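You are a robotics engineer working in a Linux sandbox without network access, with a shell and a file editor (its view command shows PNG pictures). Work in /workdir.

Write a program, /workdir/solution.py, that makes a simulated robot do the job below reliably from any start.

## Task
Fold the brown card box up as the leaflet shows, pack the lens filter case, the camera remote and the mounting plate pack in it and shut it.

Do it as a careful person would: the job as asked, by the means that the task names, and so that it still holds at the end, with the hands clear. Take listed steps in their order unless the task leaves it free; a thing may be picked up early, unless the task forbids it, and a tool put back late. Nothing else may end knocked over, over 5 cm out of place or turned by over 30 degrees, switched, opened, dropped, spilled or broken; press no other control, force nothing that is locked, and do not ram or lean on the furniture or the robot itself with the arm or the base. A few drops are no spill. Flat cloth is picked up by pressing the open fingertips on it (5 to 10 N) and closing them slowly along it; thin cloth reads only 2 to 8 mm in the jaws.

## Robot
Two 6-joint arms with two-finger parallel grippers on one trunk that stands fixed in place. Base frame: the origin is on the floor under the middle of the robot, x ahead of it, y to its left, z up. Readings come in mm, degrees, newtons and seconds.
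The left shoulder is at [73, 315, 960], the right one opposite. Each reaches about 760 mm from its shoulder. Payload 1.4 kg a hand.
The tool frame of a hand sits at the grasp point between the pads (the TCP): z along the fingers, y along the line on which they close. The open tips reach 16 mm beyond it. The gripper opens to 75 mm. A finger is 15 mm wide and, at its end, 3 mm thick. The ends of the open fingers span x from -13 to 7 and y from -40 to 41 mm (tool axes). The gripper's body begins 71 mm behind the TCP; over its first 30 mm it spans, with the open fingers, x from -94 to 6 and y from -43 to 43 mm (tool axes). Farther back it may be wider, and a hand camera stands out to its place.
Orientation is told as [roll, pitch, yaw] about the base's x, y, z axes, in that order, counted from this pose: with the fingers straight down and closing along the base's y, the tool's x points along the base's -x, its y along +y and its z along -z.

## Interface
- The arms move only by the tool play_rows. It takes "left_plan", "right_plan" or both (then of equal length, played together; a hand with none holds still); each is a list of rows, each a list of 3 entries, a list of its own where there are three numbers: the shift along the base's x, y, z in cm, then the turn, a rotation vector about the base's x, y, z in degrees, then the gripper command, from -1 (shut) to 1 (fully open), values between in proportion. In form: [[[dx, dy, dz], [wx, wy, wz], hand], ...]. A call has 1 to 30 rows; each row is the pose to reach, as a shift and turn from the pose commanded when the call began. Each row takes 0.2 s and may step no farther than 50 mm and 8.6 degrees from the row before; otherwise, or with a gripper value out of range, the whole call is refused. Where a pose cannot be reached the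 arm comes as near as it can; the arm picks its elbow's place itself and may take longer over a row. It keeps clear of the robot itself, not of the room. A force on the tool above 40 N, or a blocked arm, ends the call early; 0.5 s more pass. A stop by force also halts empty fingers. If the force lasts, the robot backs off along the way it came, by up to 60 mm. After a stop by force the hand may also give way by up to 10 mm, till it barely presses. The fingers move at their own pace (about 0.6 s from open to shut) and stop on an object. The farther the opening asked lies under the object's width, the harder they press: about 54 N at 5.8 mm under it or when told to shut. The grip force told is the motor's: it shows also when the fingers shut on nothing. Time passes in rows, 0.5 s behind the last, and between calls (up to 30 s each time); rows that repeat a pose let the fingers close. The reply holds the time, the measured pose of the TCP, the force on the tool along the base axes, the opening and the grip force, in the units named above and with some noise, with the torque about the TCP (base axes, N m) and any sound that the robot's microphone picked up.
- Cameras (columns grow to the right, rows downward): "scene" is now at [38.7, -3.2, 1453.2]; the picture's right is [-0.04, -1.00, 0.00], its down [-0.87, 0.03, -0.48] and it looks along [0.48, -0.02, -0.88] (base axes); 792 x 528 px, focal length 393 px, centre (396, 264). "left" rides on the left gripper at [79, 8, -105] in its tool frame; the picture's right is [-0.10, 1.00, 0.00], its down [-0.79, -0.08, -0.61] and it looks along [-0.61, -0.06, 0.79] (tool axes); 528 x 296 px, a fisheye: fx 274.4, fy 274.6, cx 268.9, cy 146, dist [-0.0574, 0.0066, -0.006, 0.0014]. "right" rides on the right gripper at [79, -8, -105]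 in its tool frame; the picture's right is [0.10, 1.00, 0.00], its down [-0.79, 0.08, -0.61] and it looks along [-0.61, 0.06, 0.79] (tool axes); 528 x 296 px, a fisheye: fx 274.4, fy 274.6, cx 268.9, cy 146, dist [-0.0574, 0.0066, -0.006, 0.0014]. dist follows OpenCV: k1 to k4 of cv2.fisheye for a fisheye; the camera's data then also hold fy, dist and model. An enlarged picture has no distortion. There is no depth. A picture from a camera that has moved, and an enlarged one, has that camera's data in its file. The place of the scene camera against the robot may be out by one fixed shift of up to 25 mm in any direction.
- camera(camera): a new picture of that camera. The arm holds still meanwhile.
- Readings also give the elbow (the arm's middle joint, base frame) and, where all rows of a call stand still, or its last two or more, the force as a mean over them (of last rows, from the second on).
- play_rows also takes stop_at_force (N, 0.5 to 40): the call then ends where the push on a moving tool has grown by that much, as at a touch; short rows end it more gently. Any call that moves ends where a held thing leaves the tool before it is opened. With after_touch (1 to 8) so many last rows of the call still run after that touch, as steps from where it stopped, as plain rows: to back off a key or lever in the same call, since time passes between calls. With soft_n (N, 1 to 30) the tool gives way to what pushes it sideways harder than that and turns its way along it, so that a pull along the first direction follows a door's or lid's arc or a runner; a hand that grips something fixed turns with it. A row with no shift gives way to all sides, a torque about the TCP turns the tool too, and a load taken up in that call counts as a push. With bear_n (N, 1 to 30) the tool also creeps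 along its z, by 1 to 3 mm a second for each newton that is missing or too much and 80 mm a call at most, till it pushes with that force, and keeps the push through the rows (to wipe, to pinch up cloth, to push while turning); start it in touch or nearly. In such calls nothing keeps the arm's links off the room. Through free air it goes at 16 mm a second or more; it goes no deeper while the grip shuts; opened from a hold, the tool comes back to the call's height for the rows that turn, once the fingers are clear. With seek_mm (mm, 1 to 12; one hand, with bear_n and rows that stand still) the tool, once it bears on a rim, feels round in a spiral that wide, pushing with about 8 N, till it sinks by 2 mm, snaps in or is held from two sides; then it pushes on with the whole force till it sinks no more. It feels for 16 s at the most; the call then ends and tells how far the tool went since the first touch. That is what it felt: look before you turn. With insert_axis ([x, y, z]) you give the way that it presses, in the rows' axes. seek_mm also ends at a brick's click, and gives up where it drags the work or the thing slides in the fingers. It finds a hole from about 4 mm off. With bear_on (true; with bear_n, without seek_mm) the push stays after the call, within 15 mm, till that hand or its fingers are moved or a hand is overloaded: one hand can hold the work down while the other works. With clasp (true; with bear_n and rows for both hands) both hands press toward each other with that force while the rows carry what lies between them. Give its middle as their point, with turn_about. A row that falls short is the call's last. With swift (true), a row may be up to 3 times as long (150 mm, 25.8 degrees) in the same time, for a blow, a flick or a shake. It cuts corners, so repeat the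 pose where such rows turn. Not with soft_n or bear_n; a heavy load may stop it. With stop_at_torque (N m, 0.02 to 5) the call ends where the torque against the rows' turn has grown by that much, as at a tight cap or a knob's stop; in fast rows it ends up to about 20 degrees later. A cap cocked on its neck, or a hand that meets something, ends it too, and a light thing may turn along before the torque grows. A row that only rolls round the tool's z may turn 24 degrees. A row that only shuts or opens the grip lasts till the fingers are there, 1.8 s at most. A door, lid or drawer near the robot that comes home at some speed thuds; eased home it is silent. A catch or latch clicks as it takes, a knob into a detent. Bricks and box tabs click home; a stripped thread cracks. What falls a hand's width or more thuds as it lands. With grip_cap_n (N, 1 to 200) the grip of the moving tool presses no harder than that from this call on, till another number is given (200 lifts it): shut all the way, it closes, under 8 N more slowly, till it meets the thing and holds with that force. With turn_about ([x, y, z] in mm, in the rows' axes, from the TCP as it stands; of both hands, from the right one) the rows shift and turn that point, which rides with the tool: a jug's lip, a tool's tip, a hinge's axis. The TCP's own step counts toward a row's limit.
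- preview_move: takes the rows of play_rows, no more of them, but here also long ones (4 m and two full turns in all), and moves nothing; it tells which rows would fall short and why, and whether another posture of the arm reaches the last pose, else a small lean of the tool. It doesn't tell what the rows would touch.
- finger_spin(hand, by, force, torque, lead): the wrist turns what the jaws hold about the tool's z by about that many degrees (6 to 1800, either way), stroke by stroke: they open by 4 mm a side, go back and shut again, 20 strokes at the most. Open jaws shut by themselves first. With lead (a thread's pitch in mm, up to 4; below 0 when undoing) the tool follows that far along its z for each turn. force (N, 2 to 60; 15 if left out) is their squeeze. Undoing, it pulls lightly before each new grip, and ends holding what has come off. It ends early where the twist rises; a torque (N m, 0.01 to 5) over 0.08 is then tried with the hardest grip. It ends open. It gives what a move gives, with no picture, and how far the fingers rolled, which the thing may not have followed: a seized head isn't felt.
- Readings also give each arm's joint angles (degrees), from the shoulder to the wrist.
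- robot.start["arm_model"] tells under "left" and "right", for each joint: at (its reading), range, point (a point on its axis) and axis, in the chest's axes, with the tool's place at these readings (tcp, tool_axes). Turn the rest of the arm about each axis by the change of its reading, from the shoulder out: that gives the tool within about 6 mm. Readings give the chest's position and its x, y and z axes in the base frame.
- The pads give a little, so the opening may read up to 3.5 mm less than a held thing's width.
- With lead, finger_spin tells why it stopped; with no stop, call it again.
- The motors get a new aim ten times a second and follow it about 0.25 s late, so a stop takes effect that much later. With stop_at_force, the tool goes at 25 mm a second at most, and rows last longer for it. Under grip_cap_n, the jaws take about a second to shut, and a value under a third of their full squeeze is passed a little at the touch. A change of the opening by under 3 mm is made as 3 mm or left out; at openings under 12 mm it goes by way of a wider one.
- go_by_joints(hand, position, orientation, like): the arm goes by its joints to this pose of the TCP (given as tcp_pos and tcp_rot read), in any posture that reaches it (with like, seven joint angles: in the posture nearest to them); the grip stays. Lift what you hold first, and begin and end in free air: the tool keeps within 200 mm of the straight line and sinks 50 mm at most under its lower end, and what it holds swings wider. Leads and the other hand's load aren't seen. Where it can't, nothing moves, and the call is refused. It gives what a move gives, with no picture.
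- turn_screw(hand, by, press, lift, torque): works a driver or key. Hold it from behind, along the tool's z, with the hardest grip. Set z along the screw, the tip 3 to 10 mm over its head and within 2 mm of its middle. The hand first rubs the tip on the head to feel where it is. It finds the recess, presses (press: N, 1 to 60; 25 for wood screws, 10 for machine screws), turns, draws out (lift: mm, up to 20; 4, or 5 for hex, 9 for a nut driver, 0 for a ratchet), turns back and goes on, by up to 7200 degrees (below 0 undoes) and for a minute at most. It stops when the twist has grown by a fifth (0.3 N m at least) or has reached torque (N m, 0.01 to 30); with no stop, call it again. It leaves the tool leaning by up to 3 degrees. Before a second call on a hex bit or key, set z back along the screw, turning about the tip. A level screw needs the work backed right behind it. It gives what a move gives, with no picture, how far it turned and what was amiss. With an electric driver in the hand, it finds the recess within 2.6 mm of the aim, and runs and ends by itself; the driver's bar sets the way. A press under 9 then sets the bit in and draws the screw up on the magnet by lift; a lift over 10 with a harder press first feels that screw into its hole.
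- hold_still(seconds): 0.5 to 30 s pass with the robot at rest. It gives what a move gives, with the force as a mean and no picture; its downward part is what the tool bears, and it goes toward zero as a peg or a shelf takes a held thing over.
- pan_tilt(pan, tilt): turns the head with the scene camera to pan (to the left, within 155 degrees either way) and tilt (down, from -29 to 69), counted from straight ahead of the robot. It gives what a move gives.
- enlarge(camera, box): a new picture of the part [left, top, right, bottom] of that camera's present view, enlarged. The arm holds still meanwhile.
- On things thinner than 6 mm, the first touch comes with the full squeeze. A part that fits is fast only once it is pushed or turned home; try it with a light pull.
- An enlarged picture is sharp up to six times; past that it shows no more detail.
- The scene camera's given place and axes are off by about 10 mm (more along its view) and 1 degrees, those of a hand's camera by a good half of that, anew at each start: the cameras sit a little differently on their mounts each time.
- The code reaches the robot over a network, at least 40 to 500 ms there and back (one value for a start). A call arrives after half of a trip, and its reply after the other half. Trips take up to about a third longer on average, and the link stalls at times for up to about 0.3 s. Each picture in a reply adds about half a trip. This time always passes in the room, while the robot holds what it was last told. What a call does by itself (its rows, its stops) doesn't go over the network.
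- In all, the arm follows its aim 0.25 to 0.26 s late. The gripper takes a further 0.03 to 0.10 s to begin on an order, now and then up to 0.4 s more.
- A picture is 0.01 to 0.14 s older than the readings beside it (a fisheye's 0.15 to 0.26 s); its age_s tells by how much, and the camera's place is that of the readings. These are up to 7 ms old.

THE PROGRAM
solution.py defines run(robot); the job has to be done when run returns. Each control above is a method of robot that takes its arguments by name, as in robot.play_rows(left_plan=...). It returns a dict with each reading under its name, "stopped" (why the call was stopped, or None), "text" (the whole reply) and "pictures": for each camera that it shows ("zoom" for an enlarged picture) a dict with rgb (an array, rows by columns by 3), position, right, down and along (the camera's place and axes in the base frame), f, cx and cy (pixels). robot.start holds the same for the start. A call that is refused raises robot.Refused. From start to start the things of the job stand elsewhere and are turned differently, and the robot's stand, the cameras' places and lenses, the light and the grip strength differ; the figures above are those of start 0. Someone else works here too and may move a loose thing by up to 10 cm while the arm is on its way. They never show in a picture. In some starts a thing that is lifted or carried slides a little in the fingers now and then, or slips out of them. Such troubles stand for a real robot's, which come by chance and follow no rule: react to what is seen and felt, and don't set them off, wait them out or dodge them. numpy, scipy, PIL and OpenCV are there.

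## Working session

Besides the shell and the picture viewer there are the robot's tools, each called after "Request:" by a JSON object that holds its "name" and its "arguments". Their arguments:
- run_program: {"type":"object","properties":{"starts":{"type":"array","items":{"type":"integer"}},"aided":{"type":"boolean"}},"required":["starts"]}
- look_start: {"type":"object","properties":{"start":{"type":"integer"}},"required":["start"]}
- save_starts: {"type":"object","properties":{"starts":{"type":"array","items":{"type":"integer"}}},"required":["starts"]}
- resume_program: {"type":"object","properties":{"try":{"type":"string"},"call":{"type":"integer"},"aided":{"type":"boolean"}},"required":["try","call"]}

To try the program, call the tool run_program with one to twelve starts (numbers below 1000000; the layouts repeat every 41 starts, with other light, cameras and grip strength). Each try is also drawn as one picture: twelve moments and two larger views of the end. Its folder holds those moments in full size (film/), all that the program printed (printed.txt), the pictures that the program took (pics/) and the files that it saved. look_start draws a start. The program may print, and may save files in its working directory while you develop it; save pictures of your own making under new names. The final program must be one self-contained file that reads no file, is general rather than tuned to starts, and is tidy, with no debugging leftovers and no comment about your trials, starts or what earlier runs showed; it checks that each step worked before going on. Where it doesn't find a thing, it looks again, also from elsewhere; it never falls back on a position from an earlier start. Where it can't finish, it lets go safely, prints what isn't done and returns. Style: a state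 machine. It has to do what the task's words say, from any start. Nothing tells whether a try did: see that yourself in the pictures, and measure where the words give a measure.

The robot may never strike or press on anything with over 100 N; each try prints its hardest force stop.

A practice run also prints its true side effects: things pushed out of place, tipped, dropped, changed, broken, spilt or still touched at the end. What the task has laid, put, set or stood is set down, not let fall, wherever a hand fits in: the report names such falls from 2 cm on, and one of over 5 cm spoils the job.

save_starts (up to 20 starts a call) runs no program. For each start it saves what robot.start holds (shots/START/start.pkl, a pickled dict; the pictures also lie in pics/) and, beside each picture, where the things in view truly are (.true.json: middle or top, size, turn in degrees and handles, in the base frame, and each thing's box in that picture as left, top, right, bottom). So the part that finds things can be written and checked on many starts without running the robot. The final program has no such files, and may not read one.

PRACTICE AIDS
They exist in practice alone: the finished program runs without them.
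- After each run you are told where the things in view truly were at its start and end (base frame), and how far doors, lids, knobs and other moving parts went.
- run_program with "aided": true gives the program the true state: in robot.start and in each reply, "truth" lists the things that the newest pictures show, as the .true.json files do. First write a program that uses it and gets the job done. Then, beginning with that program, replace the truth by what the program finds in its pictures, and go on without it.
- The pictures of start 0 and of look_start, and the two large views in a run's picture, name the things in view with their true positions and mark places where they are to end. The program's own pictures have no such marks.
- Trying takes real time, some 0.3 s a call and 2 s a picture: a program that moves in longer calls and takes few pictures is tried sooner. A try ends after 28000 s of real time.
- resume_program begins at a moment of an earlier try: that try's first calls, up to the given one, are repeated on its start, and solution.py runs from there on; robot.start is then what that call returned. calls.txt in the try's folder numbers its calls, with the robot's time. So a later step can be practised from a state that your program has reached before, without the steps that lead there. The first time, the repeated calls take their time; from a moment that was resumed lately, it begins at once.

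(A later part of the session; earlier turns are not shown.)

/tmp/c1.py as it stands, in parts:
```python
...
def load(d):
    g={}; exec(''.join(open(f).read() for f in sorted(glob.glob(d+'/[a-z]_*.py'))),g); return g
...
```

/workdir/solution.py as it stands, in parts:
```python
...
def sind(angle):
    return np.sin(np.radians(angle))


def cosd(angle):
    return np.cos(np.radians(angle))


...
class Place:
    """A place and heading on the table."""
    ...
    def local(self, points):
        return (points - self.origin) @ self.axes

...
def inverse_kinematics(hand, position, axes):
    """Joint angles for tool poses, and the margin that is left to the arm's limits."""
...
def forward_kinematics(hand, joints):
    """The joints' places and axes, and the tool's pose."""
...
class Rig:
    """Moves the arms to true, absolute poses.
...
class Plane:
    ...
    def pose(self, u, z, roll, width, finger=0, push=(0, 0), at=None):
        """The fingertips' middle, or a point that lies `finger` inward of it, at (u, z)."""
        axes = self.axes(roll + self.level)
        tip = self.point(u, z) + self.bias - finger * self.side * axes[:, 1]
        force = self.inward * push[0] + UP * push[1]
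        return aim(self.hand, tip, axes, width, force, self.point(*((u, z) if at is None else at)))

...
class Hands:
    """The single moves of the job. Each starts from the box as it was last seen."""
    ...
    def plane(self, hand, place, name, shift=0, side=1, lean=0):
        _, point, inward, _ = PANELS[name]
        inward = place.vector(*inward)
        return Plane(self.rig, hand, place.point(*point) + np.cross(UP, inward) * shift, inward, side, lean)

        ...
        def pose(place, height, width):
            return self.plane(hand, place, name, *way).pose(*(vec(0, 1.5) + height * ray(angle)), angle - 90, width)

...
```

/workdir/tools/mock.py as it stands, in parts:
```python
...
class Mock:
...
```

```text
truly, at the start (base frame, mm): brown card box middle [440.0, 11.0, 741.0], turned 177.0 degrees; lens filter case middle [490.0, 355.0, 748.0], turned -106.0 degrees; brown card box inside top [439.0, 9.0, 743.0], turned 177.0 degrees; camera remote middle [646.0, 381.0, 748.0], turned 22.0 degrees; mounting plate pack middle [405.0, -450.0, 748.0], turned 142.0 degrees; brown card box right back ear middle [313.0, -101.0, 741.0], turned to 0.0 degrees (shut 90.0, open 0.0); brown card box right lid wing middle [317.0, -225.0, 741.0], turned to 0.0 degrees (shut 90.0, open 0.0); brown card box back wall middle [433.0, -110.0, 741.0], turned to -0.0 degrees (shut 90.0, open 0.0); brown card box right side middle [319.0, 17.0, 741.0], turned to -0.0 degrees (shut 90.0, open 0.0); brown card box lid middle [428.0, -226.0, 741.0], turned to 0.0 degrees (shut 90.0, open 0.0); brown card box left back ear middle [554.0, -113.0, 741.0], turned to 0.0 degrees (shut 90.0, open 0.0); brown card box right front ear middle [325.0, 134.0, 741.0], turned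 to -0.0 degrees (shut 90.0, open 0.0); brown card box lid flap middle [422.0, -337.0, 741.0], turned to 0.0 degrees (shut 90.0, open 0.0); brown card box left lid wing middle [537.0, -236.0, 741.0], turned to 0.0 degrees (shut 90.0, open 0.0); brown card box left side middle [561.0, 5.0, 741.0], turned to 0.0 degrees (shut 90.0, open 0.0); brown card box front wall middle [446.0, 132.0, 741.0], turned to -0.0 degrees (shut 90.0, open 0.0)
truly, at the end (base frame, mm): brown card box middle [423.0, 127.0, 741.0], turned 179.0 degrees; camera remote middle [393.0, 159.0, 751.0], turned 90.0 degrees; brown card box wall top middle [424.0, 215.0, 801.0], turned to 83.7 degrees (shut 90.0, open 0.0); brown card box front wall middle [424.0, 219.0, 771.0], turned to 89.6 degrees (shut 90.0, open 0.0); brown card box inner wall middle [424.0, 212.0, 772.0], turned to 95.6 degrees (shut 90.0, open 0.0); brown card box lid flap middle [424.0, 207.0, 777.0], turned to 88.2 degrees (shut 90.0, open 0.0); brown card box right side middle [331.0, 128.0, 771.0], turned to 89.5 degrees (shut 90.0, open 0.0); brown card box right lid wing middle [337.0, 125.0, 778.0], turned to 93.1 degrees (shut 90.0, open 0.0); brown card box lid middle [422.0, 120.0, 801.0], turned to 91.6 degrees (shut 90.0, open 0.0)
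truly, parts that move: brown card box right back ear turns from 90 (shut) to 0 (open) degrees: 0 at the start, -6.3 to 146.2 on the way, 89.5 at the end; brown card box right lid wing turns from 90 (shut) to 0 (open) degrees: 0 at the start, 0 to 157.5 on the way, 93.1 at the end; brown card box back wall turns from 90 (shut) to 0 (open) degrees: -0 at the start, -0.8 to 90.4 on the way, 87.8 at the end; brown card box right side turns from 90 (shut) to 0 (open) degrees: -0 at the start, -0 to 138.8 on the way, 89.5 at the end; brown card box lid turns from 90 (shut) to 0 (open) degrees: 0 at the start, -1.1 to 92 on the way, 91.6 at the end; brown card box left back ear turns from 90 (shut) to 0 (open) degrees: 0 at the start, -11 to 149.4 on the way, 89.5 at the end; brown card box right front ear turns from 90 (shut) to 0 (open) degrees: -0 at the start, -6.1 to 150.3 on the way, 89.6 at the end; brown card box lid flap turns from 90 (shut) to 0 (open) degrees: 0 at the start, 0 to 137.2 on the way, 88.2 at the end
The box is folded, packed and shut.

start 24: the program ran to its end; ended at 1020 s after 724 calls; force stops 2, the hardest at 40 N; side effects: none; picture: runs/099_start24/film.png
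truly, at the start (base frame, mm): brown card box middle [399.0, 17.0, 741.0], turned -170.0 degrees; lens filter case middle [528.0, 400.0, 748.0], turned 23.0 degrees; brown card box inside top [399.0, 15.0, 743.0], turned -170.0 degrees; camera remote middle [360.0, 359.0, 748.0], turned -141.0 degrees; mounting plate pack middle [495.0, -473.0, 748.0], turned 7.0 degrees; brown card box inner wall middle [367.0, 201.0, 741.0], turned to -0.0 degrees (shut 90.0, open 0.0); brown card box right back ear middle [299.0, -119.0, 741.0], turned to 0.0 degrees (shut 90.0, open 0.0); brown card box wall top middle [372.0, 169.0, 741.0], turned to -0.0 degrees (shut 90.0, open 0.0); brown card box front wall middle [378.0, 137.0, 741.0], turned to -0.0 degrees (shut 90.0, open 0.0); brown card box right side middle [279.0, -4.0, 741.0], turned to 0.0 degrees (shut 90.0, open 0.0); brown card box back wall middle [419.0, -102.0, 741.0], turned to -0.0 degrees (shut 90.0, open 0.0); brown card box right front ear middle [259.0, 112.0, 741.0], turned to -0.0 degrees (shut 90.0, open 0.0); brown card box right lid wing middle [331.0, -239.0, 741.0], turned to 0.0 degrees (shut 90.0, open 0.0); brown card box left front ear middle [498.0, 154.0, 741.0], turned to -0.0 degrees (shut 90.0, open 0.0); brown card box lid middle [439.0, -217.0, 741.0], turned to 0.0 degrees (shut 90.0, open 0.0); brown card box left back ear middle [538.0, -78.0, 741.0], turned to 0.0 degrees (shut 90.0, open 0.0)
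truly, at the end (base frame, mm): brown card box middle [421.0, 135.0, 741.0], turned 180.0 degrees; lens filter case middle [461.0, 113.0, 751.0], turned -1.0 degrees; brown card box wall top middle [422.0, 223.0, 801.0], turned to 84.6 degrees (shut 90.0, open 0.0); brown card box front wall middle [422.0, 227.0, 771.0], turned to 89.5 degrees (shut 90.0, open 0.0); brown card box inner wall middle [422.0, 220.0, 772.0], turned to 94.7 degrees (shut 90.0, open 0.0); brown card box lid flap middle [422.0, 215.0, 776.0], turned to 88.0 degrees (shut 90.0, open 0.0); brown card box right side middle [330.0, 135.0, 771.0], turned to 89.5 degrees (shut 90.0, open 0.0); brown card box right lid wing middle [336.0, 132.0, 778.0], turned to 93.1 degrees (shut 90.0, open 0.0); brown card box lid middle [421.0, 128.0, 801.0], turned to 91.9 degrees (shut 90.0, open 0.0)
truly, parts that move: brown card box inner wall turns from 90 (shut) to 0 (open) degrees: -0 at the start, -0.3 to 120.5 on the way, 94.7 at the end; brown card box right back ear turns from 90 (shut) to 0 (open) degrees: 0 at the start, -5.1 to 148.8 on the way, 89.5 at the end; brown card box wall top turns from 90 (shut) to 0 (open) degrees: -0 at the start, -1 to 88.6 on the way, 84.6 at the end; brown card box front wall turns from 90 (shut) to 0 (open) degrees: -0 at the start, -0.2 to 91.2 on the way, 89.5 at the end; brown card box right side turns from 90 (shut) to 0 (open) degrees: 0 at the start, 0 to 138 on the way, 89.5 at the end; brown card box back wall turns from 90 (shut) to 0 (open) degrees: -0 at the start, -0.7 to 90.4 on the way, 87.8 at the end; brown card box right front ear turns from 90 (shut) to 0 (open) degrees: -0 at the start, -5.1 to 150.3 on the way, 89.6 at the end; brown card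 box right lid wing turns from 90 (shut) to 0 (open) degrees: 0 at the start, 0 to 158 on the way, 93.1 at the end
The box is folded, packed and shut.

start 27: the program ran to its end; ended at 985 s after 750 calls; force stops 1, the hardest at 40 N; side effects: none; picture: runs/099_start27/film.png
truly, at the start (base frame, mm): brown card box middle [377.0, 47.0, 741.0], turned 169.0 degrees; lens filter case middle [515.0, 429.0, 748.0], turned -109.0 degrees; brown card box inside top [377.0, 46.0, 743.0], turned 169.0 degrees; camera remote middle [286.0, 415.0, 748.0], turned 89.0 degrees; mounting plate pack middle [282.0, -368.0, 748.0], turned 92.0 degrees; brown card box lid flap middle [311.0, -295.0, 741.0], turned to 0.0 degrees (shut 90.0, open 0.0); brown card box right front ear middle [281.0, 186.0, 741.0], turned to -0.0 degrees (shut 90.0, open 0.0); brown card box wall top middle [406.0, 199.0, 741.0], turned to -0.0 degrees (shut 90.0, open 0.0); brown card box inner wall middle [412.0, 231.0, 741.0], turned to -0.0 degrees (shut 90.0, open 0.0); brown card box front wall middle [400.0, 166.0, 741.0], turned to -0.0 degrees (shut 90.0, open 0.0); brown card box lid middle [332.0, -186.0, 741.0], turned to 0.0 degrees (shut 90.0, open 0.0); brown card box left lid wing middle [440.0, -210.0, 741.0], turned to 0.0 degrees (shut 90.0, open 0.0); brown card box right side middle [258.0, 70.0, 741.0], turned to -0.0 degrees (shut 90.0, open 0.0); brown card box right lid wing middle [223.0, -169.0, 741.0], turned to 0.0 degrees (shut 90.0, open 0.0); brown card box left front ear middle [518.0, 140.0, 741.0], turned to -0.0 degrees (shut 90.0, open 0.0); brown card box left side middle [496.0, 24.0, 741.0], turned to 0.0 degrees (shut 90.0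, open 0.0)
truly, at the end (base frame, mm): brown card box middle [423.0, 135.0, 741.0], turned -179.0 degrees; lens filter case middle [468.0, 113.0, 751.0], turned -88.0 degrees; camera remote middle [391.0, 167.0, 751.0], turned 92.0 degrees; brown card box right front ear middle [359.0, 222.0, 771.0], turned to 89.6 degrees (shut 90.0, open 0.0); brown card box wall top middle [421.0, 223.0, 801.0], turned to 83.8 degrees (shut 90.0, open 0.0); brown card box front wall middle [421.0, 227.0, 771.0], turned to 89.6 degrees (shut 90.0, open 0.0); brown card box inner wall middle [421.0, 219.0, 772.0], turned to 95.5 degrees (shut 90.0, open 0.0); brown card box lid flap middle [421.0, 215.0, 777.0], turned to 88.1 degrees (shut 90.0, open 0.0); brown card box right side middle [331.0, 133.0, 771.0], turned to 89.5 degrees (shut 90.0, open 0.0); brown card box right lid wing middle [337.0, 130.0, 778.0], turned to 92.2 degrees (shut 90.0, open 0.0); brown card box lid middle [423.0, 128.0, 801.0], turned to 91.7 degrees (shut 90.0, open 0.0)
truly, parts that move: brown card box lid flap turns from 90 (shut) to 0 (open) degrees: 0 at the start, 0 to 136 on the way, 88.1 at the end; brown card box right front ear turns from 90 (shut) to 0 (open) degrees: -0 at the start, -6.2 to 149.9 on the way, 89.6 at the end; brown card box wall top turns from 90 (shut) to 0 (open) degrees: -0 at the start, -0.5 to 88 on the way, 83.8 at the end; brown card box inner wall turns from 90 (shut) to 0 (open) degrees: -0 at the start, -0.1 to 120.5 on the way, 95.5 at the end; brown card box front wall turns from 90 (shut) to 0 (open) degrees: -0 at the start, -0.2 to 91 on the way, 89.6 at the end; brown card box lid turns from 90 (shut) to 0 (open) degrees: 0 at the start, -1.3 to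 91.9 on the way, 91.7 at the end; brown card box left lid wing turns from 90 (shut) to 0 (open) degrees: 0 at the start, 0 to 156.1 on the way, 92.3 at the end; brown card box right side turns from 90 (shut) to 0 (open) degrees: -0 at the start, -0 to 138.8 on the way, 89.5 at the end
The box is folded, packed and shut.

start 29: the program ran to its end; ended at 908 s after 646 calls; force stops 1, the hardest at 40 N; side effects: none; picture: runs/099_start29/film.png
truly, at the start (base frame, mm): brown card box middle [397.0, 16.0, 741.0], turned 170.0 degrees; lens filter case middle [532.0, 293.0, 748.0], turned 153.0 degrees; brown card box inside top [397.0, 14.0, 743.0], turned 170.0 degrees; camera remote middle [518.0, 419.0, 748.0], turned 106.0 degrees; mounting plate pack middle [343.0, -444.0, 748.0], turned -90.0 degrees; brown card box right front ear middle [298.0, 153.0, 741.0], turned to -0.0 degrees (shut 90.0, open 0.0); brown card box wall top middle [424.0, 168.0, 741.0], turned to -0.0 degrees (shut 90.0, open 0.0); brown card box inner wall middle [429.0, 200.0, 741.0], turned to -0.0 degrees (shut 90.0, open 0.0); brown card box front wall middle [418.0, 136.0, 741.0], turned to -0.0 degrees (shut 90.0, open 0.0); brown card box right back ear middle [258.0, -79.0, 741.0], turned to 0.0 degrees (shut 90.0, open 0.0); brown card box right side middle [278.0, 37.0, 741.0], turned to -0.0 degrees (shut 90.0, open 0.0); brown card box back wall middle [376.0, -103.0, 741.0], turned to -0.0 degrees (shut 90.0, open 0.0); brown card box right lid wing middle [247.0, -202.0, 741.0], turned to 0.0 degrees (shut 90.0, open 0.0); brown card box left front ear middle [537.0, 111.0, 741.0], turned to -0.0 degrees (shut 90.0, open 0.0); brown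 card box lid middle [356.0, -218.0, 741.0], turned to 0.0 degrees (shut 90.0, open 0.0); brown card box left side middle [517.0, -5.0, 741.0], turned to 0.0 degrees (shut 90.0, open 0.0)
truly, at the end (base frame, mm): brown card box middle [427.0, 128.0, 741.0], turned 179.0 degrees; camera remote middle [403.0, 162.0, 751.0], turned 89.0 degrees; brown card box wall top middle [429.0, 217.0, 801.0], turned to 86.0 degrees (shut 90.0, open 0.0); brown card box front wall middle [429.0, 220.0, 771.0], turned to 89.5 degrees (shut 90.0, open 0.0); brown card box inner wall middle [429.0, 213.0, 772.0], turned to 93.2 degrees (shut 90.0, open 0.0); brown card box lid flap middle [428.0, 209.0, 774.0], turned to 87.3 degrees (shut 90.0, open 0.0); brown card box right side middle [335.0, 130.0, 771.0], turned to 89.5 degrees (shut 90.0, open 0.0); brown card box right lid wing middle [341.0, 126.0, 777.0], turned to 92.8 degrees (shut 90.0, open 0.0); brown card box lid middle [427.0, 121.0, 800.0], turned to 92.5 degrees (shut 90.0, open 0.0)
truly, parts that move: brown card box right front ear turns from 90 (shut) to 0 (open) degrees: -0 at the start, -4.7 to 149.8 on the way, 89.6 at the end; brown card box wall top turns from 90 (shut) to 0 (open) degrees: -0 at the start, -0.3 to 89.2 on the way, 86 at the end; brown card box inner wall turns from 90 (shut) to 0 (open) degrees: -0 at the start, -0.3 to 121.1 on the way, 93.2 at the end; brown card box front wall turns from 90 (shut) to 0 (open) degrees: -0 at the start, -0.3 to 91.5 on the way, 89.5 at the end; brown card box right back ear turns from 90 (shut) to 0 (open) degrees: 0 at the start, -4.3 to 150.2 on the way, 89.5 at the end; brown card box right side turns from 90 (shut) to 0 (open) degrees: -0 at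 the start, -0 to 137.5 on the way, 89.5 at the end; brown card box back wall turns from 90 (shut) to 0 (open) degrees: -0 at the start, -0.8 to 90.4 on the way, 87.9 at the end; brown card box right lid wing turns from 90 (shut) to 0 (open) degrees: 0 at the start, 0 to 157.6 on the way, 92.8 at the end
The box is folded, packed and shut.

start 30: the program ran to its end; ended at 1108 s after 690 calls; force stops 0; side effects: none; picture: runs/099_start30/film.png
truly, at the start (base frame, mm): brown card box middle [421.0, 76.0, 741.0], turned 167.0 degrees; lens filter case middle [622.0, 358.0, 748.0], turned -97.0 degrees; brown card box inside top [421.0, 75.0, 743.0], turned 167.0 degrees; camera remote middle [381.0, 396.0, 748.0], turned 38.0 degrees; mounting plate pack middle [331.0, -448.0, 748.0], turned -130.0 degrees; brown card box right front ear middle [329.0, 218.0, 741.0], turned to -0.0 degrees (shut 90.0, open 0.0); brown card box right back ear middle [277.0, -12.0, 741.0], turned to 0.0 degrees (shut 90.0, open 0.0); brown card box right lid wing middle [260.0, -134.0, 741.0], turned to 0.0 degrees (shut 90.0, open 0.0); brown card box right side middle [303.0, 103.0, 741.0], turned to -0.0 degrees (shut 90.0, open 0.0); brown card box front wall middle [448.0, 195.0, 741.0], turned to -0.0 degrees (shut 90.0, open 0.0); brown card box wall top middle [455.0, 227.0, 741.0], turned to -0.0 degrees (shut 90.0, open 0.0); brown card box back wall middle [394.0, -42.0, 741.0], turned to -0.0 degrees (shut 90.0, open 0.0); brown card box inner wall middle [462.0, 258.0, 741.0], turned to -0.0 degrees (shut 90.0, open 0.0); brown card box lid middle [369.0, -155.0, 741.0], turned to 0.0 degrees (shut 90.0, open 0.0); brown card box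 lid flap middle [344.0, -264.0, 741.0], turned to 0.0 degrees (shut 90.0, open 0.0); brown card box left lid wing middle [475.0, -183.0, 741.0], turned to 0.0 degrees (shut 90.0, open 0.0)
truly, at the end (base frame, mm): brown card box middle [431.0, 128.0, 741.0], turned 178.0 degrees; lens filter case middle [473.0, 106.0, 751.0], turned -93.0 degrees; brown card box wall top middle [433.0, 216.0, 801.0], turned to 83.5 degrees (shut 90.0, open 0.0); brown card box front wall middle [433.0, 220.0, 771.0], turned to 89.6 degrees (shut 90.0, open 0.0); brown card box inner wall middle [433.0, 213.0, 772.0], turned to 95.8 degrees (shut 90.0, open 0.0); brown card box lid flap middle [433.0, 208.0, 777.0], turned to 88.1 degrees (shut 90.0, open 0.0); brown card box right side middle [339.0, 130.0, 771.0], turned to 89.5 degrees (shut 90.0, open 0.0); brown card box right lid wing middle [345.0, 127.0, 778.0], turned to 92.0 degrees (shut 90.0, open 0.0); brown card box lid middle [431.0, 121.0, 801.0], turned to 91.7 degrees (shut 90.0, open 0.0)
truly, parts that move: brown card box right front ear turns from 90 (shut) to 0 (open) degrees: -0 at the start, -11.9 to 149.7 on the way, 89.6 at the end; brown card box right back ear turns from 90 (shut) to 0 (open) degrees: 0 at the start, -12.1 to 149.1 on the way, 89.5 at the end; brown card box right lid wing turns from 90 (shut) to 0 (open) degrees: 0 at the start, 0 to 156 on the way, 92 at the end; brown card box right side turns from 90 (shut) to 0 (open) degrees: -0 at the start, -0 to 141.9 on the way, 89.5 at the end; brown card box front wall turns from 90 (shut) to 0 (open) degrees: -0 at the start, -0.2 to 90.4 on the way, 89.6 at the end; brown card box wall top turns from 90 (shut) to 0 (open) degrees: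 -0 at the start, -0.3 to 87.7 on the way, 83.5 at the end; brown card box back wall turns from 90 (shut) to 0 (open) degrees: -0 at the start, -1.3 to 90.4 on the way, 87.8 at the end; brown card box inner wall turns from 90 (shut) to 0 (open) degrees: -0 at the start, -0.2 to 121.5 on the way, 95.8 at the end
The box is folded, packed and shut.

start 31: the program ran to its end; ended at 963 s after 730 calls; force stops 0; side effects: none; picture: runs/099_start31/film.png
truly, at the start (base frame, mm): brown card box middle [404.0, 88.0, 741.0], turned 146.0 degrees; lens filter case middle [288.0, 339.0, 748.0], turned -163.0 degrees; brown card box inside top [404.0, 87.0, 743.0], turned 146.0 degrees; camera remote middle [429.0, 398.0, 748.0], turned -43.0 degrees; mounting plate pack middle [329.0, -362.0, 748.0], turned 12.0 degrees; brown card box right front ear middle [369.0, 253.0, 741.0], turned to -0.0 degrees (shut 90.0, open 0.0); brown card box back wall middle [337.0, -13.0, 741.0], turned to -0.0 degrees (shut 90.0, open 0.0); brown card box lid middle [273.0, -109.0, 741.0], turned to 0.0 degrees (shut 90.0, open 0.0); brown card box right lid wing middle [179.0, -51.0, 741.0], turned to 0.0 degrees (shut 90.0, open 0.0); brown card box right side middle [304.0, 155.0, 741.0], turned to 0.0 degrees (shut 90.0, open 0.0); brown card box right back ear middle [239.0, 58.0, 741.0], turned to 0.0 degrees (shut 90.0, open 0.0); brown card box left lid wing middle [362.0, -174.0, 741.0], turned to 0.0 degrees (shut 90.0, open 0.0); brown card box left back ear middle [440.0, -77.0, 741.0], turned to 0.0 degrees (shut 90.0, open 0.0); brown card box lid flap middle [211.0, -202.0, 741.0], turned to 0.0 degrees (shut 90.0, open 0.0); brown card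 box front wall middle [472.0, 189.0, 741.0], turned to -0.0 degrees (shut 90.0, open 0.0); brown card box wall top middle [490.0, 216.0, 741.0], turned to -0.0 degrees (shut 90.0, open 0.0)
truly, at the end (base frame, mm): brown card box middle [424.0, 136.0, 741.0], turned 178.0 degrees; lens filter case middle [465.0, 114.0, 751.0], turned -2.0 degrees; brown card box wall top middle [427.0, 225.0, 801.0], turned to 84.2 degrees (shut 90.0, open 0.0); brown card box front wall middle [427.0, 228.0, 771.0], turned to 89.6 degrees (shut 90.0, open 0.0); brown card box inner wall middle [427.0, 221.0, 772.0], turned to 95.0 degrees (shut 90.0, open 0.0); brown card box lid flap middle [427.0, 216.0, 777.0], turned to 88.2 degrees (shut 90.0, open 0.0); brown card box right side middle [333.0, 139.0, 771.0], turned to 89.5 degrees (shut 90.0, open 0.0); brown card box right lid wing middle [338.0, 136.0, 778.0], turned to 92.3 degrees (shut 90.0, open 0.0); brown card box lid middle [424.0, 129.0, 801.0], turned to 91.6 degrees (shut 90.0, open 0.0)
truly, parts that move: brown card box right front ear turns from 90 (shut) to 0 (open) degrees: -0 at the start, -10.1 to 150.6 on the way, 89.6 at the end; brown card box back wall turns from 90 (shut) to 0 (open) degrees: -0 at the start, -0.9 to 90.4 on the way, 87.8 at the end; brown card box lid turns from 90 (shut) to 0 (open) degrees: 0 at the start, -1.2 to 91.9 on the way, 91.6 at the end; brown card box right lid wing turns from 90 (shut) to 0 (open) degrees: 0 at the start, 0 to 156.8 on the way, 92.3 at the end; brown card box right side turns from 90 (shut) to 0 (open) degrees: 0 at the start, 0 to 141 on the way, 89.5 at the end; brown card box right back ear turns from 90 (shut) to 0 (open) degrees: 0 at the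 start, -10.3 to 149.8 on the way, 89.5 at the end; brown card box left lid wing turns from 90 (shut) to 0 (open) degrees: 0 at the start, 0 to 154.7 on the way, 91.5 at the end; brown card box left back ear turns from 90 (shut) to 0 (open) degrees: 0 at the start, -22.1 to 148.3 on the way, 89.5 at the end
The box is folded, packed and shut.

start 33: the program crashed; ended at 949 s after 713 calls; force stops 0; side effects: none; picture: runs/099_start33/film.png
truly, at the start (base frame, mm): brown card box middle [468.0, 83.0, 741.0], turned 170.0 degrees; lens filter case middle [601.0, 336.0, 748.0], turned 28.0 degrees; brown card box inside top [467.0, 81.0, 743.0], turned 170.0 degrees; camera remote middle [481.0, 444.0, 748.0], turned -89.0 degrees; mounting plate pack middle [413.0, -353.0, 748.0], turned -65.0 degrees; brown card box right front ear middle [369.0, 220.0, 741.0], turned to -0.0 degrees (shut 90.0, open 0.0); brown card box right side middle [348.0, 104.0, 741.0], turned to -0.0 degrees (shut 90.0, open 0.0); brown card box right back ear middle [328.0, -12.0, 741.0], turned to 0.0 degrees (shut 90.0, open 0.0); brown card box right lid wing middle [317.0, -135.0, 741.0], turned to 0.0 degrees (shut 90.0, open 0.0); brown card box front wall middle [489.0, 202.0, 741.0], turned to -0.0 degrees (shut 90.0, open 0.0); brown card box wall top middle [494.0, 235.0, 741.0], turned to -0.0 degrees (shut 90.0, open 0.0); brown card box inner wall middle [500.0, 267.0, 741.0], turned to -0.0 degrees (shut 90.0, open 0.0); brown card box back wall middle [446.0, -36.0, 741.0], turned to -0.0 degrees (shut 90.0, open 0.0); brown card box lid middle [426.0, -151.0, 741.0], turned to -0.0 degrees (shut 90.0, open 0.0); brown card box left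 front ear middle [607.0, 178.0, 741.0], turned to -0.0 degrees (shut 90.0, open 0.0); brown card box lid flap middle [407.0, -260.0, 741.0], turned to 0.0 degrees (shut 90.0, open 0.0)
truly, at the end (base frame, mm): brown card box middle [433.0, 133.0, 741.0], turned 179.0 degrees; lens filter case middle [468.0, 112.0, 751.0], turned -3.0 degrees; brown card box inside top [433.0, 131.0, 743.0], turned 179.0 degrees; camera remote middle [405.0, 167.0, 751.0], turned -91.0 degrees; mounting plate pack middle [392.0, -397.0, 748.0], turned -107.0 degrees; brown card box wall top middle [434.0, 221.0, 801.0], turned to 86.3 degrees (shut 90.0, open 0.0); brown card box front wall middle [434.0, 224.0, 771.0], turned to 89.5 degrees (shut 90.0, open 0.0); brown card box lid flap middle [429.0, -116.0, 918.0], turned to 79.7 degrees (shut 90.0, open 0.0); brown card box inner wall middle [434.0, 217.0, 772.0], turned to 93.0 degrees (shut 90.0, open 0.0); brown card box right side middle [341.0, 134.0, 771.0], turned to 89.7 degrees (shut 90.0, open 0.0)
truly, parts that move: brown card box right front ear turns from 90 (shut) to 0 (open) degrees: -0 at the start, -6.4 to 151.2 on the way, 89.6 at the end; brown card box right side turns from 90 (shut) to 0 (open) degrees: -0 at the start, -0 to 138.9 on the way, 89.7 at the end; brown card box right back ear turns from 90 (shut) to 0 (open) degrees: 0 at the start, -6.5 to 147.5 on the way, 86.3 at the end; brown card box right lid wing turns from 90 (shut) to 0 (open) degrees: 0 at the start, 0 to 149.8 on the way, 88.1 at the end; brown card box front wall turns from 90 (shut) to 0 (open) degrees: -0 at the start, -0.2 to 91.3 on the way, 89.5 at the end; brown card box wall top turns from 90 (shut) to 0 (open) degrees: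 -0 at the start, -1.1 to 88.8 on the way, 86.3 at the end; brown card box inner wall turns from 90 (shut) to 0 (open) degrees: -0 at the start, -0.4 to 116.7 on the way, 93 at the end; brown card box back wall turns from 90 (shut) to 0 (open) degrees: -0 at the start, -0.9 to 34.5 on the way, 34.5 at the end
Traceback (most recent call last):
  File "solution.py", line 2257, in run
    try: _run(robot)
         ~~~~^^^^^^^
  File "solution.py", line 2141, in run
    Job(robot).run()
    ~~~~~~~~~~~~~~^^
  File "solution.py", line 1841, in run
    self.state = self.states[self.state][0]()
                 ~~~~~~~~~~~~~~~~~~~~~~~~~~^^
  File "solution.py", line 2083, in pack
    items = self.eyes.items(self.box)
  File "solution.py", line 2210, in g
    r=f(self,*a,**k); fn(self,r,*a,**k); return r
  File "solution.py", line 1200, in items
    self.last_seen[name] = former and self.item(name, former, box) or self.search(name, box)
                                                                      ~~~~~~~~~~~^^^^^^^^^^^
  File "solution.py", line 1191, in search
    found = place if view.fisheye else self.item(name, place, box)
                     ^^^^^^^^^^^^
ValueError: The truth value of an array with more than one element is ambiguous. Use a.any() or a.all()

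start 34: the program ran to its end; ended at 954 s after 663 calls; force stops 0; side effects: none; picture: runs/099_start34/film.png
truly, at the start (base frame, mm): brown card box middle [487.0, 70.0, 741.0], turned -177.0 degrees; lens filter case middle [400.0, 374.0, 748.0], turned 108.0 degrees; brown card box inside top [487.0, 68.0, 743.0], turned -177.0 degrees; camera remote middle [643.0, 366.0, 748.0], turned 40.0 degrees; mounting plate pack middle [618.0, -443.0, 748.0], turned -96.0 degrees; brown card box right front ear middle [361.0, 182.0, 741.0], turned to -0.0 degrees (shut 90.0, open 0.0); brown card box right side middle [366.0, 65.0, 741.0], turned to -0.0 degrees (shut 90.0, open 0.0); brown card box front wall middle [482.0, 191.0, 741.0], turned to -0.0 degrees (shut 90.0, open 0.0); brown card box wall top middle [480.0, 224.0, 741.0], turned to -0.0 degrees (shut 90.0, open 0.0); brown card box inner wall middle [479.0, 257.0, 741.0], turned to -0.0 degrees (shut 90.0, open 0.0); brown card box right back ear middle [371.0, -53.0, 741.0], turned to 0.0 degrees (shut 90.0, open 0.0); brown card box right lid wing middle [388.0, -176.0, 741.0], turned to 0.0 degrees (shut 90.0, open 0.0); brown card box back wall middle [493.0, -51.0, 741.0], turned to -0.0 degrees (shut 90.0, open 0.0); brown card box left front ear middle [603.0, 193.0, 741.0], turned to -0.0 degrees (shut 90.0, open 0.0); brown card box lid middle [498.0, -167.0, 741.0], turned to 0.0 degrees (shut 90.0, open 0.0); brown card box left side middle [608.0, 76.0, 741.0], turned to 0.0 degrees (shut 90.0, open 0.0)
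truly, at the end (base frame, mm): brown card box middle [423.0, 146.0, 741.0], turned -177.0 degrees; lens filter case middle [461.0, 126.0, 751.0], turned -178.0 degrees; camera remote middle [389.0, 178.0, 751.0], turned 92.0 degrees; brown card box wall top middle [418.0, 234.0, 801.0], turned to 84.2 degrees (shut 90.0, open 0.0); brown card box front wall middle [418.0, 238.0, 771.0], turned to 89.6 degrees (shut 90.0, open 0.0); brown card box inner wall middle [419.0, 230.0, 772.0], turned to 95.1 degrees (shut 90.0, open 0.0); brown card box lid flap middle [419.0, 226.0, 776.0], turned to 87.9 degrees (shut 90.0, open 0.0); brown card box right side middle [331.0, 142.0, 771.0], turned to 89.5 degrees (shut 90.0, open 0.0); brown card box right lid wing middle [337.0, 139.0, 778.0], turned to 92.8 degrees (shut 90.0, open 0.0); brown card box lid middle [423.0, 139.0, 801.0], turned to 91.9 degrees (shut 90.0, open 0.0)
truly, parts that move: brown card box right front ear turns from 90 (shut) to 0 (open) degrees: -0 at the start, -6.4 to 149.7 on the way, 89.6 at the end; brown card box right side turns from 90 (shut) to 0 (open) degrees: -0 at the start, -0 to 138.9 on the way, 89.5 at the end; brown card box front wall turns from 90 (shut) to 0 (open) degrees: -0 at the start, -0.2 to 91.1 on the way, 89.6 at the end; brown card box wall top turns from 90 (shut) to 0 (open) degrees: -0 at the start, -0.5 to 88 on the way, 84.2 at the end; brown card box inner wall turns from 90 (shut) to 0 (open) degrees: -0 at the start, -0.1 to 120.3 on the way, 95.1 at the end; brown card box right back ear turns from 90 (shut) to 0 (open) degrees: 0 at the start, -6.5 to 147.4 on the way, 89.5 at the end; brown card box right lid wing turns from 90 (shut) to 0 (open) degrees: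 0 at the start, 0 to 157.3 on the way, 92.8 at the end; brown card box back wall turns from 90 (shut) to 0 (open) degrees: -0 at the start, -1 to 90.4 on the way, 87.9 at the end
The box is folded, packed and shut.

start 35: the program ran to its end; ended at 1047 s after 608 calls; force stops 0; side effects: none; picture: runs/099_start35/film.png
truly, at the start (base frame, mm): brown card box middle [478.0, 124.0, 741.0], turned 170.0 degrees; lens filter case middle [492.0, 486.0, 748.0], turned -160.0 degrees; brown card box inside top [477.0, 123.0, 743.0], turned 170.0 degrees; camera remote middle [352.0, 357.0, 748.0], turned -19.0 degrees; mounting plate pack middle [428.0, -438.0, 748.0], turned 157.0 degrees; brown card box right back ear middle [339.0, 29.0, 741.0], turned to 0.0 degrees (shut 90.0, open 0.0); brown card box right front ear middle [378.0, 261.0, 741.0], turned to -0.0 degrees (shut 90.0, open 0.0); brown card box right lid wing middle [328.0, -95.0, 741.0], turned to 0.0 degrees (shut 90.0, open 0.0); brown card box right side middle [358.0, 145.0, 741.0], turned to -0.0 degrees (shut 90.0, open 0.0); brown card box back wall middle [457.0, 5.0, 741.0], turned to -0.0 degrees (shut 90.0, open 0.0); brown card box lid middle [438.0, -110.0, 741.0], turned to 0.0 degrees (shut 90.0, open 0.0); brown card box front wall middle [498.0, 244.0, 741.0], turned to -0.0 degrees (shut 90.0, open 0.0); brown card box wall top middle [504.0, 276.0, 741.0], turned to -0.0 degrees (shut 90.0, open 0.0); brown card box inner wall middle [509.0, 308.0, 741.0], turned to -0.0 degrees (shut 90.0, open 0.0); brown card box lid flap middle [419.0, -219.0, 741.0], turned to 0.0 degrees (shut 90.0, open 0.0); brown card box left lid wing middle [546.0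, -132.0, 741.0], turned to 0.0 degrees (shut 90.0, open 0.0)
truly, at the end (base frame, mm): brown card box middle [438.0, 117.0, 741.0], turned 175.0 degrees; lens filter case middle [475.0, 93.0, 751.0], turned 172.0 degrees; camera remote middle [416.0, 153.0, 751.0], turned -95.0 degrees; brown card box right front ear middle [384.0, 211.0, 771.0], turned to 89.6 degrees (shut 90.0, open 0.0); brown card box wall top middle [446.0, 205.0, 801.0], turned to 84.8 degrees (shut 90.0, open 0.0); brown card box front wall middle [447.0, 208.0, 771.0], turned to 89.5 degrees (shut 90.0, open 0.0); brown card box lid flap middle [446.0, 197.0, 778.0], turned to 88.3 degrees (shut 90.0, open 0.0); brown card box inner wall middle [446.0, 201.0, 772.0], turned to 94.5 degrees (shut 90.0, open 0.0); brown card box right lid wing middle [352.0, 122.0, 778.0], turned to 92.4 degrees (shut 90.0, open 0.0); brown card box right side middle [347.0, 125.0, 771.0], turned to 89.5 degrees (shut 90.0, open 0.0); brown card box lid middle [438.0, 110.0, 802.0], turned to 91.5 degrees (shut 90.0, open 0.0)
truly, parts that move: brown card box right back ear turns from 90 (shut) to 0 (open) degrees: 0 at the start, -5.9 to 148.8 on the way, 89.5 at the end; brown card box right front ear turns from 90 (shut) to 0 (open) degrees: -0 at the start, -5.8 to 150.6 on the way, 89.6 at the end; brown card box right lid wing turns from 90 (shut) to 0 (open) degrees: 0 at the start, 0 to 156.3 on the way, 92.4 at the end; brown card box right side turns from 90 (shut) to 0 (open) degrees: -0 at the start, -0 to 138.6 on the way, 89.5 at the end; brown card box back wall turns from 90 (shut) to 0 (open) degrees: -0 at the start, -0.9 to 90.4 on the way, 87.8 at the end; brown card box lid turns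 from 90 (shut) to 0 (open) degrees: 0 at the start, -1.2 to 92 on the way, 91.5 at the end; brown card box front wall turns from 90 (shut) to 0 (open) degrees: -0 at the start, -0.2 to 91.2 on the way, 89.5 at the end; brown card box wall top turns from 90 (shut) to 0 (open) degrees: -0 at the start, -0 to 87.9 on the way, 84.8 at the end
The box is folded, packed and shut.
```

```bash
cd /workdir; tools/Q 099 | sed 's/{[0-9]* [a-z_ ]*stopped in row [0-9]* ([a-z]* ): the held thing left the tool} //g; s/[nf][fb]=[0-9]*,\?//g; s/(TRUE@[0-9]*\( [nf][fb]:[0-9]*\)*)//g'
```

```text
## 21 S(461,165,-8) edge297 right views 15 D p n=12 p n=18,c1=2 F n=82 p f=15 F n=80,f=82 f=84, p c3=8 p c3=14 LF c1=44,c3=45 RF  pk:pack put:pack30@366=FALSE pk:pack put:pack30 C  p nw=20 F nw=78 fl nw=92 p fw=14 F fw=83 fl fw=94 p fl=14 F fl=81 C fl=82 RB c4=10,c5=14 RB c4=12 RB 
  end 583 clock 888.7 (431,128,-3) n=89 f=89 c1=90 c2=87 c3=92 nw=92 fw=92 fl=81 c4=4 c5=22 case [ 72.9 328.3] z0 t0 remote [-65.5 409.1] z0 t0 pack [ -20.8 -539.8] z0 t0
## 23 S(445,18,-2) edge261 <133 hover case None | true (451,316,-99) z0 tilt0> <137 zoom case None | true (451,316,-99) z0 tilt0> pk:case put:case30 D fw=2 p n=7 p n=16 F n=64,(TRUE@223 n:81) n=82 p n=66,c1=2(TRUE@243 n:81) p f=22(TRUE@279 f:15) F f=80,nw=2 n=82, p c3=10 p c3=20 LF c1=48,c3=44 RF  C p nw=10 p nw=20 F nw=80 fl nw=94 p fw=18 F fw=80 fl fw=92 p fl=14 F fl=81 C fw=90 RB c1=94,fw=92,fl=78,c4=29,c5=18 pk:case put:case@615=FALSE  pk:case put:case@631=FALSE pk:remote put:remote30 pk:case put:case pk:remote put:remote pk:pack put:pack SH n=91,nw=80,fl=56,c4=84,c5=96(TRUE@743 nf:90 nw:93 fl:88) 
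  end 743 clock 1330.0 (423,127,-1) n=90 f=89 c1=90 c2=84 c3=96 nw=93 fw=92 fl=88 c4=88 c5=92 case [ 42.3 -19.3] z3 t0 remote [-30.6 31.5] z3 t0 pack [-36.6 -23.6] z3 t0
## 24 S(400,17,10) edge255 pk:remote put:remote30 D n=2 D p f=16 F f=84 C p n=8 p n=16 {259 move stopped in row 3 (left ): 40 N } F@254=FALSE n=25,f=78,c1=3,nw=3(TRUE@262 f:84) F n=82,c1=2 f=85,c1=0,nw=2 p f=84,c3=10 p c3=16 LF@359=FALSE c3=21 p c3=24 LF c1=43,c3=50(TRUE@405 c3:42) RF C p nw=12 p nw=20 F nw=80 fl nw=94 p fw=20 F fw=80 fl fw=92 p fl=12 p fl=22 F fl=80 C RB c4=32,c5=14 pk:remote put:remote pk:case put:case pk:pack put:pack SH fl=48,c4=90,c5=96(TRUE@724 nf:90 ff:90 fl:88) 
  end 724 clock 1019.9 (421,135,0) n=90 f=89 c1=90 c2=85 c3=95 nw=93 fw=92 fl=88 c4=88 c5=92 case [ 40. -22.] z3 t0 remote [-26. 33.] z3 t0 pack [-35. -23.] z3 t0
## 27 S(372,45,-11) edge198 <133 hover pack None | true (261,-448,90) z0 tilt0> <139 zoom pack None | true (261,-448,90) z0 tilt0> D D p f=13 F f=83 C p n=10 p n=15 {249 move the left forearm leant on something, up to 9 N} {250 wait fold_over the left forearm leant on something, up to 9 N} F n=80,f=79 f=84, p c3=9 p c3=20 LF c1=48,c3=40 RF C  p nw=12 {414 move stopped in row 4 (right ): 40 N } p nw=20 F nw=78 fl nw=92 p fw=19 F fw=81 fl fw=92 p fl=13 F fl=80 C  RB c4=32,c5=14 pk:case put:case pk:remote put:remote30 pk:remote put:remote pk:pack put:pack30 pk:pack put:pack30 C pk:pack put:pack@682=FALSE fl=78 pk:pack put:pack C SH fw=88,fl=50,c4=88,c5=96(TRUE@750 fl:88) 
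  end 750 clock 984.6 (423,135,1) n=90 f=89 c1=90 c2=84 c3=96 nw=92 fw=92 fl=88 c4=88 c5=92 case [ 44.6 -22.8] z3 t0 remote [-31.4 32.6] z3 t0 pack [-41.5 -28.3] z3 t0
## 29 S(394,24,-9) edge249 pk:case put:case30 D p f=12 p f=27 F f=81 C p n=12 p n=20 {265 move the left forearm leant on something, up to 5 N} F n=81,f=74 f=82, p f=80,c3=8 p c3=16 LF c1=44,c3=48 RF  C  p nw=17 F nw=80 fl nw=93 p fw=14 F fw=81 fl fw=94 p fl=16 F fl=80 C RB c1=90,c4=32,c5=14 pk:case put:case pk:remote put:remote {605 move stopped in row 6 (right ): 40 N } pk:pack put:pack SH fl=52,c4=86,c5=96(TRUE@646 fl:87) 
  end 646 clock 907.5 (427,128,-1) n=90 f=89 c1=90 c2=86 c3=93 nw=93 fw=92 fl=87 c4=88 c5=92 case [ 42.4 -21.3] z3 t0 remote [-24.6 33.6] z3 t0 pack [-37.6 -25.7] z3 t0
## 30 S(418,82,-13) edge204 pk:remote put:remote30 D D p n=13,nw=2 F n=84 C p f=8 p f=20 F n=82,f=84 n=86, p c3=10 p c3=20 LF c1=40,c3=52(TRUE@366 c3:43) RF  C p nw=11 p nw=21 F nw=80 fl nw=94 p fw=14 F fw=80 fl fw=90 p fl=12 p fl=22 F fl=81 C nw=92 RB fw=92,c4=32,c5=14 pk:remote put:remote pk:case put:case pk:pack put:pack SH fl=54,c4=84,c5=96(TRUE@690 ff:90 fl:88) 
  end 690 clock 1107.0 (431,128,-2) n=90 f=89 c1=90 c2=84 c3=96 nw=92 fw=91 fl=88 c4=88 c5=92 case [ 42.7 -20.5] z3 t0 remote [-29.2 33. ] z3 t0 pack [-39.1 -26.4] z3 t0
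## 31 S(408,85,-34) edge210 pk:case put:case30 pk:remote put:remote30 D n=2 D D p n=10 p n=15 F n=82 p f=8 p f=25(TRUE@294 f:18) F f=82 n=85,f=84, p c3=8 p f=82,c3=16 LF c1=45,c3=44 RF pk:pack put:pack30  C p nw=6 p nw=17 F nw=80 fl nw=92 p fw=14 F fw=79 fl fw=91 p fl=14 F fl=80 C RB c4=32,c5=14 pk:remote put:remote pk:case put:case pk:pack put:pack SH fl=48,c4=88,c5=96(TRUE@730 ff:90 fl:88) 
  end 730 clock 963.0 (424,136,-2) n=90 f=89 c1=90 c2=84 c3=95 nw=92 fw=92 fl=88 c4=88 c5=92 case [ 41.7 -20.6] z3 t0 remote [-21.2 33.3] z3 t0 pack [-35.2 -23.2] z3 t0
## 33 S(464,73,-12) edge288 pk:case put:case30 D D p n=10 p n=14 F n=82 p p f=18 F n=92,f=71,nw=4,fw=2,q0.55(TRUE@297 n:80 f:82 POS [-8.1 -0.5] 2.1) n=82,f=82, n=83, p c3=10,fw=1 p c3=12 p c3=18 LF c1=48,c3=39 RF  pk:pack put:pack30 C nw=2 p nw=14 F nw=64(TRUE@502 nw:78) nw=65(TRUE@503 nw:78) fl nw=90 p p fw=18 F fw=82 fl fw=92 p fl=16 F fl=82 C RB c1=92,fl=78,c4=32,c5=14 pk:case put:case pk:remote put:remote <705 zoom remote None | true (403,159,-93) z3 tilt0> <708 zoom remote None | true (403,159,-93) z3 tilt0> 
  Traceback (most recent call last): 
    File "solution.py", line 2257, in run 
      try: _run(robot) 
           ~~~~^^^^^^^ 
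    File "solution.py", line 2141, in run 
      Job(robot).run() 
      ~~~~~~~~~~~~~~^^ 
    File "solution.py", line 1841, in run 
      self.state = self.states[self.state][0]() 
                   ~~~~~~~~~~~~~~~~~~~~~~~~~~^^ 
    File "solution.py", line 2083, in pack 
      items = self.eyes.items(self.box) 
    File "solution.py", line 2210, in g 
      r=f(self,*a,**k); fn(self,r,*a,**k); return r 
    File "solution.py", line 1200, in items 
      self.last_seen[name] = former and self.item(name, former, box) or self.search(name, box) 
                                                                        ~~~~~~~~~~~^^^^^^^^^^^ 
    File "solution.py", line 1191, in search 
      found = place if view.fisheye else self.item(name, place, box) 
                       ^^^^^^^^^^^^ 
  ValueError: The truth value of an array with more than one element is ambiguous. Use a.any() or a.all()
## 34 S(485,55,0) edge306 pk:case put:case30 D p n=12 p n=20 F n=82 p f=14 F n=92,f=71,nw=4,fw=4,q0.52(TRUE@241 n:80 f:84 POS [-12.   -1.4] 2.5) n=81,f=84,fw=3 n=84, p c3=8 p c3=18 LF c1=48,c3=41 RF C p nw=14 F nw=80 fl nw=94 p fw=16 F fw=82 fl fw=92 p fl=18 F fl=81 C RB fl=79,c4=32,c5=14 pk:case put:case pk:remote put:remote30 pk:remote put:remote pk:pack put:pack@607=FALSE pk:pack put:pack SH nw=83,fl=48,c4=90,c5=96(TRUE@663 ff:90 nw:93 fl:88) 
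  end 663 clock 954.2 (423,146,3) n=90 f=89 c1=90 c2=84 c3=95 nw=93 fw=92 fl=88 c4=88 c5=92 case [ 36.9 -22. ] z3 t0 remote [-32.3 33.7] z3 t0 pack [-36.3 -24.1] z3 t0
## 35 S(465,144,-7) edge258 pk:remote put:remote30 D p n=15,f=2,c1=2,nw=2 F n=82 p f=14, F f=82 f=84, p c3=6 p c3=14 LF c1=41,c3=48(TRUE@326 c3:41) RF C  p nw=13 F nw=80 fl nw=92 p fw=20 F fw=82 fl fw=93 p fl=14 F fl=81 C  RB c4=32,c5=14 pk:case put:case pk:remote put:remote pk:pack put:pack SH nw=83,fl=49,c4=88,c5=96(TRUE@608 nw:92 fl:88) 
  end 608 clock 1046.2 (438,117,-5) n=90 f=89 c1=90 c2=85 c3=94 nw=92 fw=93 fl=88 c4=88 c5=92 case [ 39. -20.7] z3 t0 remote [-25.1 33.9] z3 t0 pack [-33.9 -25.1] z3 t0
## 7 S(400,145,-22) edge198 D D D n=2 D p n=6 pk:remote put:remote30 D D p n=15 F n=84 C p f=14 F f=84, n=84,f=86, p c3=10 p c3=14 LF c1=44,c3=48 RF  C p nw=9 p nw=20 F nw=76 fl nw=90 fl nw=94 p fw=3 p fw=16 F fw=82 fl fw=91 p fl=15 F fl=80 C RB c1=92,c4=32,c5=14 pk:case put:case pk:remote put:remote pk:pack put:pack SH nw=82,fl=52,c4=86,c5=96(TRUE@765 nf:90 nw:96 fl:88) 
  end 765 clock 1200.9 (435,113,-4) n=90 f=90 c1=90 c2=84 c3=95 nw=96 fw=91 fl=88 c4=88 c5=92 case [ 45.6 -20.9] z3 t0 remote [-28.3 32.1] z3 t0 pack [-34.2 -26.5] z3 t0
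## 9 S(422,124,-11) edge267 pk:pack put:pack30 D D D p n=14 <207 hover remote None | true (655,332,21) z0 tilt0> <212 zoom remote None | true (655,332,21) z0 tilt0> F n=81 p p f=22(TRUE@274 f:15) F f=82 n=82,f=84, p c3=17(TRUE@349 c3:10) LF c1=45,c3=44 RF  C p nw=6 p nw=18 F nw=76 fl nw=92 p fw=12 p fw=26 F fw=82 fl fw=93 p fl=16 F fl=80 C RB c1=92,c4=32,c5=14 pk:case put:case fw=92 pk:remote put:remote30 pk:remote put:remote pk:pack put:pack SH fl=54,c4=84,c5=96(TRUE@711 fl:88) 
  end 711 clock 1205.2 (424,154,2) n=90 f=89 c1=90 c2=85 c3=94 nw=92 fw=92 fl=88 c4=88 c5=92 case [ 42.4 -18.5] z3 t0 remote [-26.9 33. ] z3 t0 pack [-32.9 -23.9] z3 t0
```

```bash
cd /workdir; grep -H "leant" runs/*/log.txt | cut -c1-200 | tail; grep -h "fold_over near left" runs/099_start{27,29,24}/log.txt; cat > /tmp/a1.py <<'E'
import sys,pickle; sys.path.insert(0,'/workdir'); import os; os.chdir('/tmp')
from solution import *
for s in (27,29):
    D=pickle.load(open(f'/workdir/runs/099_start{s}/data.pkl','rb'))
    print(s,{tuple(e['truth']['folding leaflet']['centre'])+(e['truth']['folding leaflet']['yaw'],) for e in D if 'folding leaflet' in e['truth']})
sys.path.insert(0,'/workdir/tools')
from mock import *
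rig=Rig(Mock()); H=Hands(rig); P=Place(400,140,10)
for name,way in (('near',(28,-1,-20)),('near',(28,-1,0)),('near',(28,1,20)),('far',(-55,-1,0))):
  for peak in (48,56):
    pl=H.plane('left',P,name,*way); p=pl.pose(39*sind(peak),39*cosd(peak),peak,0)
    j,m=inverse_kinematics('left',p.position,p.axes); pts=forward_kinematics('left',j)[0]
    print(name,way,peak,j.round(),m.round(),[P.local(q).round() for q in pts[2:5]])
E
python3 /tmp/a1.py
```

```text
runs/074_start8/log.txt:  ! 258 go lift_front the left forearm leant on something, up to 8 N
runs/077_start6/log.txt:  ! 346 go lift_front the left forearm leant on something, up to 4 N
runs/077_start6/log.txt:  ! 347 lift_front g the left forearm leant on something, up to 6 N
runs/077_start8/log.txt:  ! 351 go lift_front the right forearm leant on something, up to 5 N
runs/077_start8/log.txt:  ! 352 lift_front g the right forearm leant on something, up to 4 N
runs/079_start6/log.txt:  ! 349 go lift_front the left forearm leant on something, up to 7 N
runs/099_start27/log.txt:  ! 249 move the left forearm leant on something, up to 9 N
runs/099_start27/log.txt:  ! 250 wait fold_over the left forearm leant on something, up to 9 N
runs/099_start27/log.txt:  ! 251 move the left forearm leant on something, up to 8 N
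runs/099_start29/log.txt:  ! 265 move the left forearm leant on something, up to 5 N
243 fold_over near left (390,140,10) -> True [55 -1 -20 c17]
258 fold_over near left (410,140,10) -> True [55 -1 -20 c17]
254 fold_over near left (410,140,10) -> False [28 -1 -20 c17]
265 fold_over near left (410,140,10) -> True [55 -1 -20 c17]
27 {(722.0, 113.0, 873.0, -91.0)}
29 {(769.0, -3.0, 873.0, -74.0)}
near (28, -1, -20) 48 [  -3.   57.   91.   75.  -30. -100.] 13.0 [array([-71., 161., 362.]), array([103., 120., 184.]), array([ 54., 132., 131.])]
near (28, -1, -20) 56 [ -3.  66.  81.  86. -30. -98.] 2.0 [array([-52., 159., 327.]), array([128., 119., 154.]), array([ 70., 132., 109.])]
near (28, -1, 0) 48 [ -11.   62.   77.   87.  -15. -104.] 1.0 [array([-71., 127., 344.]), array([123.,  53., 199.]), array([ 73.,  72., 148.])]
near (28, -1, 0) 56 [ -10.   72.   64.   98.  -16. -101.] -10.0 [array([-52., 124., 301.]), array([148.,  52., 167.]), array([ 92.,  72., 124.])]
near (28, 1, 20) 48 [-14.  62.  75.  82. -36.  71.] 6.0 [array([-76., 115., 345.]), array([118.,  30., 209.]), array([ 76.,  49., 151.])]
near (28, 1, 20) 56 [-13.  72.  61.  95. -38.  74.] -7.0 [array([-56., 112., 300.]), array([146.,  28., 175.]), array([ 95.,  49., 126.])]
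far (-55, -1, 0) 48 [-31.  34. 137. -31.  29.  60.] 38.0 [array([-180.,  105.,  438.]), array([-108.,   42.,  205.]), array([-73.,  11., 148.])]
far (-55, -1, 0) 56 [-34.  40. 141. -49.  35.  62.] 34.0 [array([-169.,   85.,  421.]), array([-131.,   48.,  174.]), array([-92.,  11., 124.])]
```

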